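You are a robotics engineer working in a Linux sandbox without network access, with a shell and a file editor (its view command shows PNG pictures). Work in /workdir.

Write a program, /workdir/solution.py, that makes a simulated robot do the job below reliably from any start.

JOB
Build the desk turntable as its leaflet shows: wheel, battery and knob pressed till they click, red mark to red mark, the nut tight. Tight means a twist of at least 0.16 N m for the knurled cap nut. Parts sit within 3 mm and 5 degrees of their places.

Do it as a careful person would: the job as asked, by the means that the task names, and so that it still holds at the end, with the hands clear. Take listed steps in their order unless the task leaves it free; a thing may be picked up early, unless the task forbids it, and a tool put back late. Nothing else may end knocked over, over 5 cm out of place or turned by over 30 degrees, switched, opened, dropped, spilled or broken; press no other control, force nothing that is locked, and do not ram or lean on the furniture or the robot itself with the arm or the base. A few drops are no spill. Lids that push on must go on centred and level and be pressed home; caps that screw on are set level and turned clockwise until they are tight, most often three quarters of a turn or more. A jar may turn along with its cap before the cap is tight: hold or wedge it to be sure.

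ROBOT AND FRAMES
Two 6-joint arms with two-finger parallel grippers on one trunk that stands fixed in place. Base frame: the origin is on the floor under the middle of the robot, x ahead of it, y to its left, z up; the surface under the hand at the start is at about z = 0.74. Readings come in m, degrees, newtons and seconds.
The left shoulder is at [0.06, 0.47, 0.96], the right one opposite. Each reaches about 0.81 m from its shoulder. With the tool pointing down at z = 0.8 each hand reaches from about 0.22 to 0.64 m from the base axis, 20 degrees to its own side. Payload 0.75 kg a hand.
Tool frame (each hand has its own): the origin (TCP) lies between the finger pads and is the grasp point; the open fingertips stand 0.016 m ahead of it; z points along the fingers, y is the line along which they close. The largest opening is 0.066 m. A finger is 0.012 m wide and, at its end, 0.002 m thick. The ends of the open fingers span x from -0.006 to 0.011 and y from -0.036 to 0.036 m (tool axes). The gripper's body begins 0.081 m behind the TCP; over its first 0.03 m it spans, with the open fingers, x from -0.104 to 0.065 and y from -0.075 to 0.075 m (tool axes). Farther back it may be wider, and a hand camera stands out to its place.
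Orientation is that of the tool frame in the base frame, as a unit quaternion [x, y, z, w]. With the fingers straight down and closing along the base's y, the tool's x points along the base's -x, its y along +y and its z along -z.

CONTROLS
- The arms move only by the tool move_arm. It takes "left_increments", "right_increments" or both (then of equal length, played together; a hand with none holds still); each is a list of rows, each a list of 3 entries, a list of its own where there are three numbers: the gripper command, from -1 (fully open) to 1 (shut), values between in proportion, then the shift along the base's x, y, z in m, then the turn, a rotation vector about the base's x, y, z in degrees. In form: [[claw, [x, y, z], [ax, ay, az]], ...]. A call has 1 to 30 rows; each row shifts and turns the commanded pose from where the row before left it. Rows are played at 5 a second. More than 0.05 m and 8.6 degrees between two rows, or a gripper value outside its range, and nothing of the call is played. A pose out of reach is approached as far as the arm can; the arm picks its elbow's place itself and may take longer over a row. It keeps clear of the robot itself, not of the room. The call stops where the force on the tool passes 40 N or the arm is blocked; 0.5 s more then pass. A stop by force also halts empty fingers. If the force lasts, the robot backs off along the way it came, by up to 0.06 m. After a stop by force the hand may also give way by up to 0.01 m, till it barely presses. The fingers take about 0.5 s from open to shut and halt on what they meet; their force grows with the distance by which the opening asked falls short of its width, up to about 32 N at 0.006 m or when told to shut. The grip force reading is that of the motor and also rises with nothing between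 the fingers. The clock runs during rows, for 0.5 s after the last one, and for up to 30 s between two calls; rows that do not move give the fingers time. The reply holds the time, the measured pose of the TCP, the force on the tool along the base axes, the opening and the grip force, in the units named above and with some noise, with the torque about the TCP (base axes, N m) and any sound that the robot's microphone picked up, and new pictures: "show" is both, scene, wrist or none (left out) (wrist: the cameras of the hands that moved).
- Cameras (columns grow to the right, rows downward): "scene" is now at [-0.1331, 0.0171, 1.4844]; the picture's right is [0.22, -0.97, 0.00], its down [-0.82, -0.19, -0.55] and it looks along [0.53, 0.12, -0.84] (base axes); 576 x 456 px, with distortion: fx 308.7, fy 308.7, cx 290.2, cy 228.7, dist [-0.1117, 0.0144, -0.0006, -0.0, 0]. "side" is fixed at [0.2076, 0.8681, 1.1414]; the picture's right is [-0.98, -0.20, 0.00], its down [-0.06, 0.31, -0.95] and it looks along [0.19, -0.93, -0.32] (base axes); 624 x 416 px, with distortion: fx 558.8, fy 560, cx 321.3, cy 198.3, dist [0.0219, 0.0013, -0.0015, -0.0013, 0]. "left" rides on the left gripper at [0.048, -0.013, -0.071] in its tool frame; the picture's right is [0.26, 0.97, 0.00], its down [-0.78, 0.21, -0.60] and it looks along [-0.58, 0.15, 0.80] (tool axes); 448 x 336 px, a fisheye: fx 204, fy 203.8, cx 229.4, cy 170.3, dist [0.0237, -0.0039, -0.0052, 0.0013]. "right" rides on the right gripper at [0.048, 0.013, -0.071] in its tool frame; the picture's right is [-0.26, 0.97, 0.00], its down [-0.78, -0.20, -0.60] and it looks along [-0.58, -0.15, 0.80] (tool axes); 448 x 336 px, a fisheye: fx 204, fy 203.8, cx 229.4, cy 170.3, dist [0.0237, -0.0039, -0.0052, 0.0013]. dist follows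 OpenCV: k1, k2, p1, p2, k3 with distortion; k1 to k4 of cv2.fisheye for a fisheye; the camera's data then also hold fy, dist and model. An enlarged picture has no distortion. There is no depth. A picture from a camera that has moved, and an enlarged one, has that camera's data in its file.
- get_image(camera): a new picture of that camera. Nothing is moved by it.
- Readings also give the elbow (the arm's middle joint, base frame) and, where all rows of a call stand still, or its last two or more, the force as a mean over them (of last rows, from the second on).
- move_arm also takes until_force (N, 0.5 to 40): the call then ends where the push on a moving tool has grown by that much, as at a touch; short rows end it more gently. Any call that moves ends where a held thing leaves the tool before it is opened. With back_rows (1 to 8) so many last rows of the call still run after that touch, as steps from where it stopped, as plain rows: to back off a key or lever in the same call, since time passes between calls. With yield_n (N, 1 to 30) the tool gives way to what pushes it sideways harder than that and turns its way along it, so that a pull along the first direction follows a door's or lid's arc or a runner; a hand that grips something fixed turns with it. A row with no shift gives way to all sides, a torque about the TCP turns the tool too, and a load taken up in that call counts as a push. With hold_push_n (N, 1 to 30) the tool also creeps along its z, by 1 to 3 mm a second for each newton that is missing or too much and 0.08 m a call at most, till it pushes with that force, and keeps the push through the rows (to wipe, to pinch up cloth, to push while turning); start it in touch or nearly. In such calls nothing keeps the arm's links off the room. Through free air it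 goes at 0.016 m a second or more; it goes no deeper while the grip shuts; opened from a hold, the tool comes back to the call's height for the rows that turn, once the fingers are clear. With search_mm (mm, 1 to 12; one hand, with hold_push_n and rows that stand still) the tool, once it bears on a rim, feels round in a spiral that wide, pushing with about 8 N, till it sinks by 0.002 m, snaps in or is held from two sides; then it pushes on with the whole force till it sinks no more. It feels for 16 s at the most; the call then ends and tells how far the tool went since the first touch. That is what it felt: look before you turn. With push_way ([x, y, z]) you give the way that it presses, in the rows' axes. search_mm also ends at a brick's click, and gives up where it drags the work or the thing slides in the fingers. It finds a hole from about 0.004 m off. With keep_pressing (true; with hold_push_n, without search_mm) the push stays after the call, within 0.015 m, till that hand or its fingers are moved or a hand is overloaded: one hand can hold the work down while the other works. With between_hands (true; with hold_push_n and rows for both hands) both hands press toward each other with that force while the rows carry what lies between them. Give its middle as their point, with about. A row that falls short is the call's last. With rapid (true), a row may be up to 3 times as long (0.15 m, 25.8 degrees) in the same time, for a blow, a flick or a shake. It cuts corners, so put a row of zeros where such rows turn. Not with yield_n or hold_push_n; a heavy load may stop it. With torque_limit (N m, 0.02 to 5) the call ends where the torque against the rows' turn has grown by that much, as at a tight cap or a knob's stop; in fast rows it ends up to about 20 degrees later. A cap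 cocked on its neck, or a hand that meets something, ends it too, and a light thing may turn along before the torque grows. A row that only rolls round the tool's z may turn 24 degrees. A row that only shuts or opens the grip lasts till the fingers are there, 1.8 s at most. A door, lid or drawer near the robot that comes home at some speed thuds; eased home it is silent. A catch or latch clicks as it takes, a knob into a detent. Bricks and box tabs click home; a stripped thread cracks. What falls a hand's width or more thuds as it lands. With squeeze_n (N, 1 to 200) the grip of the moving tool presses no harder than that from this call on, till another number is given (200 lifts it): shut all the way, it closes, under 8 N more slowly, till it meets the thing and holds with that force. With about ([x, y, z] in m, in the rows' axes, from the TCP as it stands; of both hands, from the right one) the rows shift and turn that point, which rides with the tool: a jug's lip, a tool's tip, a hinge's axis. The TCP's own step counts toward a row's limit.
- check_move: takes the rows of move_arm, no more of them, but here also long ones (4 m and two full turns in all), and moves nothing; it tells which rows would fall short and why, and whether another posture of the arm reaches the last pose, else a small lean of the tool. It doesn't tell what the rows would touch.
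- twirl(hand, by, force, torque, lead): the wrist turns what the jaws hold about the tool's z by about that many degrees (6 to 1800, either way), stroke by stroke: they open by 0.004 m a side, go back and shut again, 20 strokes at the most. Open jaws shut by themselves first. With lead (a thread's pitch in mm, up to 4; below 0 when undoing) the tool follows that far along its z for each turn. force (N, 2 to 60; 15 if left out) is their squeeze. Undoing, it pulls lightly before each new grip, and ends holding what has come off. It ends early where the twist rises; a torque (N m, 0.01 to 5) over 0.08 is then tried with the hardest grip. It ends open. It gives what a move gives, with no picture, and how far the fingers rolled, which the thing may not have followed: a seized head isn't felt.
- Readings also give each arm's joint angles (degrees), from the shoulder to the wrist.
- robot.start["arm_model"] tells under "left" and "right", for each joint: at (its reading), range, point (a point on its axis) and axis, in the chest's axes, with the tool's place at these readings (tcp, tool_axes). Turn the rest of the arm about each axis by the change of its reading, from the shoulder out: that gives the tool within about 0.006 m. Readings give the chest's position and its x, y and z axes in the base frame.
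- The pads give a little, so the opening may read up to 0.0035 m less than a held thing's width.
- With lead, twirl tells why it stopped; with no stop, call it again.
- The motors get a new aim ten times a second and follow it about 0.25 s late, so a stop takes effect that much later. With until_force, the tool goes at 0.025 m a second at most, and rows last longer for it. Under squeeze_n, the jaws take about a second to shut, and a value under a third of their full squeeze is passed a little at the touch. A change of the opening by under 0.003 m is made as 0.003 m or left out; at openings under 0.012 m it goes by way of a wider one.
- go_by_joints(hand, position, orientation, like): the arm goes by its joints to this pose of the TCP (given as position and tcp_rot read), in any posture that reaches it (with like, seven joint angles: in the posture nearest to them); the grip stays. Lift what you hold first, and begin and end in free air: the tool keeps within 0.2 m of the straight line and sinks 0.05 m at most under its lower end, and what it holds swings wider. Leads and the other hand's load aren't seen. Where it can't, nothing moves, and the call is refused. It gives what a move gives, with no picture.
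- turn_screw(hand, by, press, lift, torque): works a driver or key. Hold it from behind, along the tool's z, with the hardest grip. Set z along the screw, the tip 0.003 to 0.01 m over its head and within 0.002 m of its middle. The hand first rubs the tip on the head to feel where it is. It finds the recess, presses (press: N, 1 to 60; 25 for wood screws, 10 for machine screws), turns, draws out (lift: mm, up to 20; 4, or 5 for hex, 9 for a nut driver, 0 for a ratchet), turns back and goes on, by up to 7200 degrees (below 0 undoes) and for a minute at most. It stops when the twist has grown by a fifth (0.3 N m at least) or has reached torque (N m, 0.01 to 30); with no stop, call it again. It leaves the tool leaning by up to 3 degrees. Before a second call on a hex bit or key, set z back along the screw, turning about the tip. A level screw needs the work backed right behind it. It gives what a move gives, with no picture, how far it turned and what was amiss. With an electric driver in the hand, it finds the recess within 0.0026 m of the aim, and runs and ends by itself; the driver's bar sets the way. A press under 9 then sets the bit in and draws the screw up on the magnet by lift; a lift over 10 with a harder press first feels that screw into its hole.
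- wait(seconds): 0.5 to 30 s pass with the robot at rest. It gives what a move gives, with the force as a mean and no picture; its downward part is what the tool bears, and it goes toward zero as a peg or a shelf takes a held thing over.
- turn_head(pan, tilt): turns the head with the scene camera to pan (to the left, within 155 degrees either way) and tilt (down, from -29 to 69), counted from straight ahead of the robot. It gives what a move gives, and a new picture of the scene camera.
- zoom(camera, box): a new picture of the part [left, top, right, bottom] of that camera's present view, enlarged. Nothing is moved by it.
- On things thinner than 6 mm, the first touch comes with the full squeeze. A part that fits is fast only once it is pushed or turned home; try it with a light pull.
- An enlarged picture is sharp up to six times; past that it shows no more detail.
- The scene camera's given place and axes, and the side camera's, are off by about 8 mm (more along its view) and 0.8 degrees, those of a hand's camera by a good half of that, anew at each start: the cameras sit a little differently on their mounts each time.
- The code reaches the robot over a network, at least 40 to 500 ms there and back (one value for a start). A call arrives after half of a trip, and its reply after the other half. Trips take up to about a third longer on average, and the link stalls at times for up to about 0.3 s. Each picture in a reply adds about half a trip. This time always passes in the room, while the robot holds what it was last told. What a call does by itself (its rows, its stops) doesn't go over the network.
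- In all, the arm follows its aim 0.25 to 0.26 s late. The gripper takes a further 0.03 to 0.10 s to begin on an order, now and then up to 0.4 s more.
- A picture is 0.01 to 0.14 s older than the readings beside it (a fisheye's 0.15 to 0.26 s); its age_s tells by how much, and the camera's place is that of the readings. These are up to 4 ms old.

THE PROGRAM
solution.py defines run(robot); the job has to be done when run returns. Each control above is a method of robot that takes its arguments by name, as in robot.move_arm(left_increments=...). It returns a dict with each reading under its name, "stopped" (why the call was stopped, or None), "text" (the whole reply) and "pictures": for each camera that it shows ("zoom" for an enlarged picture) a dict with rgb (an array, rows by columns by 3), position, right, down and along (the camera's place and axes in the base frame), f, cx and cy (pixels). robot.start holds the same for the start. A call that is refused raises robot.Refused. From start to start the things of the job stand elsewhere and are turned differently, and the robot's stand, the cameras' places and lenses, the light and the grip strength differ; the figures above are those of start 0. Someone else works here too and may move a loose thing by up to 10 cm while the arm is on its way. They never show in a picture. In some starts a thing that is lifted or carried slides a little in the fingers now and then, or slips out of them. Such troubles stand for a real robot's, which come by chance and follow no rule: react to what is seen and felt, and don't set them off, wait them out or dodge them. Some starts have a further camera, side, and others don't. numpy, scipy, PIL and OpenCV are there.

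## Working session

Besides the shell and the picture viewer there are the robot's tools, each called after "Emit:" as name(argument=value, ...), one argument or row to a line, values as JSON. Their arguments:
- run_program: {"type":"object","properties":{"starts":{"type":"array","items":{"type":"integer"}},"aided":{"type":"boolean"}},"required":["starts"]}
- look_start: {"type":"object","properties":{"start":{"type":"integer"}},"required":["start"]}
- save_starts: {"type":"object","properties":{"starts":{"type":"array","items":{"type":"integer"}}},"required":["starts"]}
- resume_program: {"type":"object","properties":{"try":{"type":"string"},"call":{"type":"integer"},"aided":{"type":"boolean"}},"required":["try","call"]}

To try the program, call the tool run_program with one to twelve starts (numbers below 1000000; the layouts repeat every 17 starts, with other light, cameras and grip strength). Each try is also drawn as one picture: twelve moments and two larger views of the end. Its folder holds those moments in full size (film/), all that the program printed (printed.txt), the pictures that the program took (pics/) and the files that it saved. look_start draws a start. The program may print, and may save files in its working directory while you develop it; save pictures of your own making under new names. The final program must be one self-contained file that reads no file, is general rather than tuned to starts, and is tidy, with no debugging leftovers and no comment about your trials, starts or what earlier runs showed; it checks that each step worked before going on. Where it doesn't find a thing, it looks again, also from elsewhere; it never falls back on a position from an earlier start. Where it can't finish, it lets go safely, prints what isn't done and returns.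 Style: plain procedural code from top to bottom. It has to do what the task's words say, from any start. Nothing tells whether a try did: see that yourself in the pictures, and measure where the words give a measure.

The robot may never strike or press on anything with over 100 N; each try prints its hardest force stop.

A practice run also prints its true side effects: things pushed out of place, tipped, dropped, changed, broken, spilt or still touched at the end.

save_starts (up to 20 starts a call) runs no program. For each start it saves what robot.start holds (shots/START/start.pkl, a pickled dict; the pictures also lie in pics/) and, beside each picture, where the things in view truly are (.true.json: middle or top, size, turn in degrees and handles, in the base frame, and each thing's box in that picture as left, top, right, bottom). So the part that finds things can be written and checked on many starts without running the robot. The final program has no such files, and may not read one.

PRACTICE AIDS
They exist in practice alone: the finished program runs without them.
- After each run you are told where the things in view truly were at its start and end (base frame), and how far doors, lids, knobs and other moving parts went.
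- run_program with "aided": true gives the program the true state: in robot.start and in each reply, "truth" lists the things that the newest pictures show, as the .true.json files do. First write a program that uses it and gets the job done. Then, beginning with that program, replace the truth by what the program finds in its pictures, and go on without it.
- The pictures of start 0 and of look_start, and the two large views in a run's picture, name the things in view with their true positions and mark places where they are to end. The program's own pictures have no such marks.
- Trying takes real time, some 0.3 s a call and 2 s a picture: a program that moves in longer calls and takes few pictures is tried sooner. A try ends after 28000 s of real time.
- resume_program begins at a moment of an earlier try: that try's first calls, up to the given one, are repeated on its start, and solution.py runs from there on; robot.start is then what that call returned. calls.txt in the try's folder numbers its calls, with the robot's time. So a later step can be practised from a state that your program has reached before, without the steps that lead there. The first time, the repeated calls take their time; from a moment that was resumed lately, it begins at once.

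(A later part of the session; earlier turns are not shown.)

```bash
cd /workdir; ls; wc -l src/*.py dev/main.py; cat solution.py
```

```text
build.sh
dev
dl
e1.py
e2.py
e3.py
e4.py
e5.py
e6.py
e7.py
ed.py
guard.pkl
guardh.pkl
lg
mo
montage.py
pics
rp.py
runs
shots
solution.py
src
st.py
start0
t1.py
t10.py
t11.py
t12.py
t13.py
t14.py
t15.py
t16.py
t17.py
t18.py
t19.py
t2.py
t20.py
t21.py
t22.py
t23.py
t24.py
t25.py
t26.py
t27.py
t28.py
t29.py
t3.py
t30.py
t31.py
t32.py
t33.py
t34.py
t35.py
t36.py
t37.py
t38.py
t39.py
t4.py
t5.py
t6.py
t7.py
t8.py
t9.py
v
   181 src/1_geometry.py
   120 src/2_things.py
   201 src/3_arms.py
   165 src/4_seeing.py
   376 src/5_finding.py
   226 src/6_planning.py
    76 src/7_calibrate.py
   505 src/8_handling.py
    99 src/9_run.py
  1949 dev/main.py
  3898 total
import sys; sys.path.insert(0,'/workdir/dev')
import harness as H
def run(robot): H.go(robot)
```

```bash
cd /workdir; cat src/8_*.py
```

```text
# ---------------------------------------------------------------- picking and carrying

HOVER = 45.0


def nearest_alike(kind, goal, X):
    """The pose as good as the goal that a part reaches from pose X by the least turn."""
    if kind not in ROUND:
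        return max(goal @ SYMMETRIES[kind], key=lambda Y: np.trace(Y[:3, :3].T @ X[:3, :3]))
    axis = goal[:3, 2] * (-1 if kind == 'roller' and goal[:3, 2] @ X[:3, 2] < 0 else 1)
    return pose(Rotation.align_vectors([axis], [X[:3, 2]])[0].as_matrix() @ X[:3, :3], goal[:3, 3])


def refine(name, view, radius):
    """A lying thing's pose in a hand's view, sought within radius of where it was, and how well it fits."""
    shape, X, blinds = shape_of(kind_of(name)), THINGS[name], obstacles(but=name)
    start = slide(shape, X, view, radius, blinds, 3)[1]
    return best_of(fit(shape, Y, [view], (6, 6, 1, 1, 1, 10), blinds, (12, 6, 4, 3)) for Y in (X, start))


def inspect(robot, hand, name):
    """Brings the places of a thing and its neighbours up to date by the hand's camera.
    Returns how much lower than the table the arm sees them, or None if the thing is not there."""
    kind = kind_of(name)
    middle = middle_of(kind, THINGS[name])
    view = look(robot, hand, middle, SIZES[kind] + 45)
    seen = [name]
    for other in [other for other in THINGS if other != name]:
        if norm(middle_of(kind_of(other), THINGS[other]) - middle) < SIZES[kind_of(other)] + 45:
            X, quality = refine(other, view, 6)
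            if quality > 0.6 and len(outline(SHAPES[kind_of(other)], X, view)[0]) > 80:
                THINGS[other] = X
                seen.append(other)
    X, quality = refine(name, view, 12)
    if quality < 0.68 and kind not in ('base', 'guard'):
        Y, match = recognise(kind, view, middle, 22, obstacles(but=name), may_lean(name))
        X, quality = best_of([(X, quality), (Y, match * plausible(kind, Y, but=name))])
    if quality < 0.5:
        WORLD['in vain'].setdefault(kind, []).append(THINGS.pop(name)[:3, 3])
        return None
    THINGS[name] = right_way_round(kind, X, view, THINGS[name])
    sink = np.clip(TABLE - min(corners(kind_of(each), THINGS[each])[:, 2].min() for each in seen), 0, 8)
    THINGS.update({each: raised(THINGS[each], sink) for each in seen})
    return sink


def examine(robot, name):
    """Inspects a thing from above with the nearer hand, clear of the fingers. Tells whether it is there."""
    middle = middle_of(kind_of(name), THINGS[name])
    hand = min(SIDE, key=lambda hand: norm(middle - shoulder(hand)))
    T = pointing(heading(middle - shoulder(hand)), 0.7 * lean(hand, middle))
    travel(robot, hand, shift(middle - apply(T, [30, 0, 90 + SIZES[kind_of(name)]])) @ T)
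    return inspect(robot, hand, name) is not None


def gripping(hand):
    return ARMS[hand]['opening'] > max(ARMS[hand]['width'] - 6, 1)


def held_pose(hand):
    return tool_pose(hand) @ ARMS[hand]['held']


def let_go(robot, hand, rise=HOVER):
    """Opens the jaws where the hand stands and lifts it clear."""
    ARMS[hand]['part'] = None
    set_jaws(robot, hand, ARMS[hand]['width'] + PLAY, 4)
    glide(robot, hand, raised(tool_pose(hand), rise))


def approach(robot, name, seat, shunned):
    """Brings a hand over a thing, ready for its next move. Returns that move, or None."""
    for _ in range(3):
        move = plan(name, seat, shunned)
        if move is None:
            return None
        hand = move['hand']
        park(robot, OTHER[hand])
        ARMS[hand].update(claw=claw_for(move['width'] + PLAY), width=move['width'])
        if not travel(robot, hand, raised(move['pick'], HOVER)) or (sink := inspect(robot, hand, name)) is None:
            return None
        target = nearest_alike(kind_of(name), THINGS[name], move['pick'] @ inv(move['grip'])) @ move['grip']
        change = offset(target, move['pick'])
        cost = strain(hand, kind_of(name), target[None], slack=3) + crowding(target[None], move['width'], reliefs(but=name))
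        if norm(change[:3]) < 20 and norm(change[3:]) < 15 and np.isfinite(cost):
            return {**move, 'pick': raised(target, -sink), 'pose': raised(THINGS[name], -sink)}
    return None


def pick(robot, name, seat, shunned=None):
    """Takes hold of a thing for its next move. Returns that move, or None if it did not work."""
    move = approach(robot, name, seat, shunned)
    if move is None:
        return None
    hand, arm = move['hand'], ARMS[move['hand']]
    if (settle(robot, hand, raised(move['pick'], 22), within=1.5, tries=3) and glide(robot, hand, move['pick'], pace=8)
            and settle(robot, hand, move['pick'], within=2, tries=1)):
        set_jaws(robot, hand, 0, 5)
        if gripping(hand) and arm['opening'] < move['width'] + 2.5:
            WORLD['picked'][name] = WORLD['colours'], middle_of(kind_of(name), THINGS.pop(name))
            arm.update(part=name, held=inv(tool_pose(hand)) @ move['pose'], origin=move['pick'])
            arm['held'][1, 3] -= apply(arm['held'] @ move['grip'], PINCH)[1]
            return move
    arm['setbacks'].append(move['pick'])
    let_go(robot, hand)
    return None


def find_held(robot, hand, least=0.35):
    """Brings the pose of the part between the fingers up to date. Tells whether it is there."""
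    arm, kind = ARMS[hand], kind_of(ARMS[hand]['part'])
    if not gripping(hand):
        return False
    view = look(robot, hand, middle_of(kind, held_pose(hand)), SIZES[kind] + 8)
    trials = []
    for swing in (0, 15, -15, 30, -30):
        X = view['tool'] @ shift(PINCH) @ turn(1, swing) @ shift(-PINCH) @ arm['held']
        for start, reach in ((X, 12), (slide(SHAPES[kind], X, view, 8, shrink=5, level=False)[1], 24)):
            trials.append(fit(SHAPES[kind], start, [view], (3, 3, 3, 5, 5, 5), (), (reach, 12, 6, 4, 3), X, spacing=6))
        X, quality = best_of(trials)
        if quality > 0.55:
            break
    if quality > least:
        arm['held'] = inv(view['tool']) @ X
    return quality > least


def carry(robot, hand, target):
    """Travels with a part, no higher than it must, so that it does not fall far if it slips out."""
    arm, over = ARMS[hand], arc(hand, target)
    rim = corners(kind_of(arm['part']), np.eye(4))
    points = np.r_[hand_points(arm['opening']), apply(arm['held'], np.r_[rim, rim / 2])]
    heights = np.maximum(widened(reliefs(but=None)[0], 25), TABLE + 20) + 25
    spare = np.array([max(np.min(p[:, 2] - heights[cell_of(p)]), 0) for p in (apply(T, points) for T in over)])
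    apart = np.abs(np.arange(len(over))[:, None] - np.arange(len(over)))
    drops = (spare + 15 * np.maximum(apart - 1, 0)).min(1)
    return travel(robot, hand, target, [raised(T, -drop) for T, drop in zip(over, drops)])


def tool_for(hand, goal):
    """The tool's pose that puts the held part at the goal."""
    return nearest_alike(kind_of(ARMS[hand]['part']), goal, held_pose(hand)) @ inv(ARMS[hand]['held'])


def set_down(robot, hand, place):
    """Stands the held part on the table."""
    name = ARMS[hand]['part']
    find_held(robot, hand)
    if gripping(hand):
        glide(robot, hand, tool_for(hand, place), pace=8)
        THINGS[name] = nearest_alike(kind_of(name), place, held_pose(hand))
    let_go(robot, hand)


def put_aside(robot, hand):
    """Frees a hand of the part that it still holds; that part is then to be found afresh."""
    arm, name = ARMS[hand], ARMS[hand]['part']
    heights = reliefs(but=name)
    trials = [(arm['origin'] @ arm['held'], -1000, arm['origin'])]
    for X in waypoints(name, held_pose(hand), heights, np.zeros(heights[0].shape, bool)):
        tools = X @ SYMMETRIES[kind_of(name)] @ inv(arm['held'])
        costs = strain(hand, kind_of(name), tools) + crowding(tools, arm['width'], heights)
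        trials.append((X, -costs.min(), tools[costs.argmin()]))
    place, _, tool = best_of(trials)
    if not gripping(hand) or carry(robot, hand, raised(tool, 25)):
        set_down(robot, hand, place)
        THINGS.pop(name, None)


# ---------------------------------------------------------------- fitting

# How high over its seat a part first meets it.
ENTRY = {'roller': 14.5, 'motor': 6.5, 'bearing': 66.7, 'wheel': 9, 'platter': 39.7, 'nut': 9.5, 'guard': 14, 'knob': 12,
         'battery': 6}
CLICKING = ('wheel', 'knob', 'battery')
SWING = 160.0   # how far the wrist rolls either way in a stroke
TIGHT = 0.19    # N m: the twist asked of the nut, with a margin for the noise of its reading


def find_base(robot, hand, seat, blinds, far_end=False):
    """Brings the base's pose up to date by the hand's camera, which looks toward a seat, and at the far end too if told.
    Returns the view of the seat, or None if the base is not there."""
    shape, X, spots = shape_of('base'), THINGS['base'], [seat[:3, 3] * [0.7, 0.7, 0]] + [[70, 0, 0]] * far_end
    views = [look(robot, hand, apply(X, spot + 20 * UP), 110) for spot in spots]
    trials = []
    for radius, yaw in ((0, 0), (8, 0), (30, 0), (30, -5), (30, 5)):
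        start = slide(shape, X @ turn(2, yaw), views[-1], radius, blinds, 4)[1] if radius else X
        level = on_table(*start[:2, 3], heading(start[:, 0]))
        trials.append(fit(shape, start, views, (4, 4, 3, 0.3, 0.3, 2), blinds, (12, 8, 4, 3, 3)[not radius:], level))
        if trials[-1][1] > 0.6:
            break
    X, quality = best_of(trials)
    if quality < 0.45 or abs(X[2, 3] - TABLE) > 8:
        return None
    THINGS['base'] = X
    return views[0]


def aim(robot, hand, step):
    """The tool's pose that seats the held part, by fresh looks at the part and the base; None if that can't be done."""
    kind, seat = STEPS[step]
    if not find_held(robot, hand):
        return None
    if find_base(robot, hand, seat, moved(SHAPES[kind], held_pose(hand))['solids'], kind == 'platter') is None:
        return None
    target = tool_for(hand, THINGS['base'] @ seat)
    return target if np.isfinite(strain(hand, kind, target[None], slack=8)) else None


def bear_down(robot, hand, target, pushes):
    """Holds the hand at the target while it pushes with these forces in turn."""
    q = joints_for(hand, target)
    way = np.sign(joints_for(hand, raised(target, -5)) - q)
    play(robot, hand, [command_for(hand, q, way, push) for push in pushes], still=0)


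def press(robot, hand, target, force):
    """Pushes down with a force that grows evenly, rocking a little, and eases off again."""
    forces = np.r_[np.arange(2, force, 3), [force] * 4]
    bear_down(robot, hand, target, [apply(turn(2, 90 * k), [1, 0, -f]) for k, f in enumerate(forces)])
    follow(robot, hand, [ARMS[hand]['joints']] * 3)


def press_home(robot, hand, target, kind, clicks):
    """Presses a part that clicks harder and harder until it has, and any other lightly."""
    for force in (12, 18, 25, 32) if kind in CLICKING else (4,):
        if kind not in CLICKING or WORLD['clicks'] == clicks:
            press(robot, hand, target, force)


def wind_back(robot, hand):
    """Rolls the wrist back to the start of a stroke."""
    roll(robot, hand, SIDE[hand] * ARMS[hand]['joints'][5] - SWING, 23)


def wiggle_in(robot, hand, rim):
    """Sets the part on a rim and circles there under a light push. Tells whether it has sunk in."""
    glide(robot, hand, rim, pace=2)
    circling = [apply(turn(2, 60 * k), [f / 2, 0, -f]) for k, f in enumerate(np.linspace(2, 4.5, 20))]
    bear_down(robot, hand, rim, circling + [-4.5 * UP] * 3)
    return height_over(hand, rim) < 0


def lower_in(robot, hand, kind, target, wiggling):
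    """Lowers the part into its seat. Tells whether it got past the rim, and the spindle's shoulder."""
    for rim in (ENTRY[kind], ENTRY[kind] - 10.5)[:2 if kind in ('bearing', 'platter') else 1]:
        if wiggling and not wiggle_in(robot, hand, raised(target, rim - 1)):
            return False
        glide(robot, hand, raised(target, rim - 6.5), pace=3)
        if height_over(hand, target) > rim - 3:
            return False
    return glide(robot, hand, target, pace=5)


def start_thread(robot, hand, target):
    """Sets the nut on the spindle and gives it one stroke. Tells whether the thread has drawn it down."""
    glide(robot, hand, raised(target, ENTRY['nut'] - 3), pace=2, push=-UP)
    before = height_over(hand, target)
    roll(robot, hand, SWING + SIDE[hand] * ARMS[hand]['joints'][5], 12)
    return height_over(hand, target) < min(before - 0.6, ENTRY['nut'] - 0.5)


def leaning(target, seat, corner, share, inset, height):
    """The tool's pose that tips the battery onto one of its corners, that far from the pocket's corner."""
    R, (x, y) = seat[:3, :3], corner
    step = np.r_[R @ [-inset * x, -inset * y, height], R @ [-4.5 * y * share, 10 * x * share, 0]]
    return twisted(target, step, apply(seat, [11 * x, 25 * y, 0]))


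def hook_in(robot, hand, target, seat, attempt):
    """The battery's pocket has no lead-in: dips one corner in, pushes it into the pocket's corner,
    rights the battery there and presses. Tells whether it went down."""
    clicks, choices = WORLD['clicks'], [(1, 1), (-1, 1), (1, -1), (-1, -1)]
    tools = np.array([leaning(target, seat, corner, 1, 0, 2) for corner in choices])
    costs = strain(hand, 'battery', tools, slack=8) + crowding(tools, ARMS[hand]['width'] - PLAY, reliefs(but=None))
    corner = choices[np.argsort(costs)[attempt % max(np.isfinite(costs).sum(), 1)]]
    settle(robot, hand, leaning(target, seat, corner, 1, 3, 10), within=1.2, tries=4)
    glide(robot, hand, leaning(target, seat, corner, 1, 3, -1), pace=3)
    path = [joints_for(hand, leaning(target, seat, corner, share, 0, -1)) for share in np.linspace(1, 0, 8)]
    way = np.sign(joints_for(hand, leaning(target, seat, corner, 1, 0, -6)) - path[0]) * [0, 1, 1, 0, 0, 0]
    pushes = [seat[:3, :3] @ [corner[0] * force, corner[1] * force, -2] for force in (0.5, 1, 1.5, 1.8)]
    play(robot, hand, [command_for(hand, path[0], way, push) for push in pushes])
    follow(robot, hand, path, pushes[-1])
    press(robot, hand, target, 15)
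    return WORLD['clicks'] > clicks or height_over(hand, target) < 2.5


def insert(robot, hand, step):
    """Lines the held part up over its seat and puts it in. If it lands on the rim, tries again round about.
    Returns the tool's pose at the seat, or None if that fails."""
    kind, seat = STEPS[step]
    for attempt in range(14):
        if kind == 'nut':
            wind_back(robot, hand)
        target = aim(robot, hand, step)
        if target is None:
            return None
        over = shift(apply(turn(2, 137.5 * attempt), [0.7 * np.sqrt(max(attempt - 1, 0)), 0, 0])) @ target
        if not settle(robot, hand, raised(over, ENTRY[kind] + 3), within=2 if kind == 'battery' else 0.6, tries=6):
            return None
        if kind == 'battery':
            entered = hook_in(robot, hand, target, THINGS['base'] @ seat, attempt)
        elif kind == 'nut':
            entered = start_thread(robot, hand, over)
        else:
            entered = lower_in(robot, hand, kind, over, wiggling=attempt > 0)
        if entered:
            return target
        glide(robot, hand, pose(tool_pose(hand)[:3, :3], over[:3, 3] + (ENTRY[kind] + 8) * UP))
    return None


def check_seat(robot, hand, step):
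    """Looks at a part on the base. Returns its pose, or None if it is not seen, and whether it sits in its place."""
    kind, seat = STEPS[step]
    view = find_base(robot, hand, seat, moved(SHAPES[kind], THINGS['base'] @ seat)['solids'])
    if view is None:
        return None, False
    place, blinds = THINGS['base'] @ seat, moved(shape_of('base'), THINGS['base'])['solids']
    X, quality = best_of(fit(SHAPES[kind], raised(place, height), [view], (1, 1, 5, 4, 4, 4), blinds, (8, 4, 3, 3))
                         for height in (0, 3, 7, 12))
    if quality < 0.4:
        return None, False
    X = read_label(X, view, place) if kind == 'battery' else X
    error = offset(X, nearest_alike(kind, place, X), middle_of(kind, place))
    return X, norm(error[:2]) < 2.2 and -4 < error[2] < 2.3 and norm(error[3:]) < 5


def over_nut(hand, X):
    """The tool's pose for turning the nut at pose X: upright, the fingertips clear of the platter's hub."""
    tips = np.r_[X[:2, 3], max(X[2, 3] + 3, THINGS['base'][2, 3] + 75.5)]
    return nearest_alike('nut', shift(tips) @ UPSIDE_DOWN, tool_pose(hand)) @ shift([-1.5, 0, -17])


def find_nut(robot, hand, X):
    """Looks between the open fingers for the nut at pose X. Tells whether it stands on the spindle."""
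    ARMS[hand]['held'] = inv(tool_pose(hand)) @ X
    if not find_held(robot, hand, least=0.5):
        return False
    X = held_pose(hand)
    return 66 < X[2, 3] - THINGS['base'][2, 3] < 86 and angle_between(X[:3, 2], UP) < 10


def grip_nut(robot, hand, seat):
    """Lets go of the nut, rolls back, and takes hold of it again in its middle. Tells whether it is on the spindle."""
    arm, X = ARMS[hand], held_pose(hand)
    set_jaws(robot, hand, arm['width'] + PLAY, 3)
    wind_back(robot, hand)
    if not find_nut(robot, hand, X):
        glide(robot, hand, raised(tool_pose(hand), 30))
        find_base(robot, hand, seat, ())
        X = THINGS['base'] @ seat
        settle(robot, hand, raised(over_nut(hand, X), 22), within=1.5)
        if not any(find_nut(robot, hand, raised(X, height)) for height in (0, 7)):
            return False
    X = held_pose(hand)
    settle(robot, hand, over_nut(hand, X), within=1, tries=5)
    arm['held'] = inv(tool_pose(hand)) @ X
    arm['held'][1, 3] = 0
    set_jaws(robot, hand, 0, 4)
    return gripping(hand) and arm['opening'] < arm['width'] + 2.5


def twist_nut(robot, hand):
    """Turns the nut on in short steps, bearing down so that the base stays.
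    Returns the twist that it takes; that is the peak, since the pads slip from rib to rib."""
    follow(robot, hand, [ARMS[hand]['joints']], push=-4 * UP)
    twists = []
    while len(twists) < 4 and sum(twists[-2:]) < 0.54:
        twists.append(abs(roll(robot, hand, 6, 4)[hand + '_wrist_torque'][2]))
    follow(robot, hand, [ARMS[hand]['joints']] * 2)
    return np.mean(sorted(twists)[-2:])


def tighten(robot, hand, seat):
    """Screws the nut down, stroke by stroke. Tells whether it is tight; None if it has come off the spindle.
    The twist read at the end of a free stroke is the wrist's own friction."""
    arm, frictions, snug = ARMS[hand], [0.04], False
    for _ in range(15):
        if not any(grip_nut(robot, hand, seat) for _ in range(3)):
            return None
        follow(robot, hand, [arm['joints']], still=0)
        if snug:
            twist = twist_nut(robot, hand) - np.mean(frictions)
            if twist > TIGHT:
                return True
            snug = twist > 0.08
        else:
            stroke = roll(robot, hand, SWING + SIDE[hand] * arm['joints'][5], 12, torque_limit=0.12)
            twist = stroke[hand + '_wrist_torque'][2]
            snug = bool(stroke['stopped']) or abs(twist) > 0.13
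            frictions += [] if snug else [twist]
    return False


def tap_home(robot, hand, kind, X, clicks):
    """Presses with the shut fingertips on a part that stands at pose X, not quite home."""
    middle = middle_of(kind, X)
    top = np.r_[middle[:2], corners(kind, X)[:, 2].max()]
    T = pointing(heading(top - shoulder(hand)), lean(hand, top))
    target = shift(top - apply(T, [2.5, 0, 17])) @ T
    ARMS[hand]['claw'] = claw_for(12)
    travel(robot, hand, raised(target, 8))
    settle(robot, hand, raised(target, 4), within=1.5, tries=2)
    glide(robot, hand, target, pace=3)
    press_home(robot, hand, target, kind, clicks)
    let_go(robot, hand, rise=HOVER + 15)


def audit(robot, steps):
    """Looks at the parts of these steps from aslant, in doubt from both sides.
    One that is out of its place is to be fitted again."""
    doubtful = dict.fromkeys(steps)
    for hand in SIDE:
        if doubtful:
            park(robot, OTHER[hand])
            travel(robot, hand, viewpoint(hand, apply(THINGS['base'], 30 * UP), 0, 25, 260))
        for step in list(doubtful):
            name = WORLD['done'].pop(step)
            doubtful[step], seated = check_seat(robot, hand, step)
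            WORLD['done'][step] = name
            if seated:
                del doubtful[step]
    for step, X in doubtful.items():
        name = WORLD['done'].pop(step)
        if X is not None:
            THINGS[name] = X


def click_home(robot, hand, step, clicks):
    """Presses again on a part that has not clicked yet. Tells whether it has then."""
    for _ in range(2):
        if WORLD['clicks'] == clicks and (X := check_seat(robot, hand, step)[0]) is not None:
            tap_home(robot, hand, STEPS[step][0], X, clicks)
    return WORLD['clicks'] > clicks


def mount(robot, hand, step):
    """Fits the held part and checks it. A part that does not go in stays in the hand."""
    (kind, seat), name, clicks = STEPS[step], ARMS[hand]['part'], WORLD['clicks']
    target = insert(robot, hand, step)
    if target is None:
        return
    if kind == 'nut':
        tight = tighten(robot, hand, seat)
        let_go(robot, hand)
        if tight is not None:
            WORLD['done'][step] = name
            WORLD['doubts'][step] = None if tight else 'the nut is not tight'
        return
    press_home(robot, hand, target, kind, clicks)
    let_go(robot, hand, rise=max(HOVER, ENTRY[kind] + 10))
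    if kind in CLICKING:
        fast = click_home(robot, hand, step, clicks)
        WORLD['doubts'][step] = None if fast else f'the {kind} has not clicked'
    else:
        fast = check_seat(robot, hand, step)[1]
    WORLD['done'][step] = name
    if not fast:
        audit(robot, [step])


def advance(robot, name, step, stand=None, shunned=None):
    """Makes one move with a part: to its seat if that can be done, else to a better place on the table."""
    kind, seat = STEPS[step]
    move = pick(robot, name, (THINGS['base'] if stand is None else stand) @ seat, shunned)
    if move is None:
        return
    hand, arm, place = move['hand'], ARMS[move['hand']], move['place']
    if (glide(robot, hand, raised(tool_pose(hand), 15), pace=6, still=0)
            and carry(robot, hand, raised(move['put'], ENTRY[kind] + 14 if place is None else 25))):
        mount(robot, hand, step) if place is None else set_down(robot, hand, place)
    elif gripping(hand) and norm((tool_pose(hand) - move['pick'])[:2, 3]) < 40:
        arm['setbacks'].append(move['pick'])
        set_down(robot, hand, move['pose'])
    if arm['part'] and gripping(hand):
        arm['setbacks'].append(move['put'])
    elif arm['part']:
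        let_go(robot, hand)


def clear(robot, names, stand, shunned):
    """Takes the first of these parts that can be moved out of the shunned cells. Tells whether there was one."""
    for name in names:
        steps = [step for step, (kind, _) in enumerate(STEPS) if kind == kind_of(name)]
        if steps and plan(name, stand @ STEPS[steps[0]][1], shunned):
            advance(robot, name, steps[0], stand, shunned)
            return True
    return False


def pull_base(robot, stand):
    """Slides the base by its spindle to its new stand."""
    move = pick(robot, 'base', stand)
    if move is not None:
        hand = move['hand']
        here = tool_pose(hand)
        target = shift((stand - held_pose(hand))[:3, 3] * [1, 1, 0]) @ here
        glide(robot, hand, target, pace=8, push=3 * unit((target - here)[:3, 3]))
        follow(robot, hand, [ARMS[hand]['joints']] * 2)
        THINGS['base'] = on_table(*held_pose(hand)[:2, 3], heading(held_pose(hand)[:, 0]))
        let_go(robot, hand, rise=60)
```

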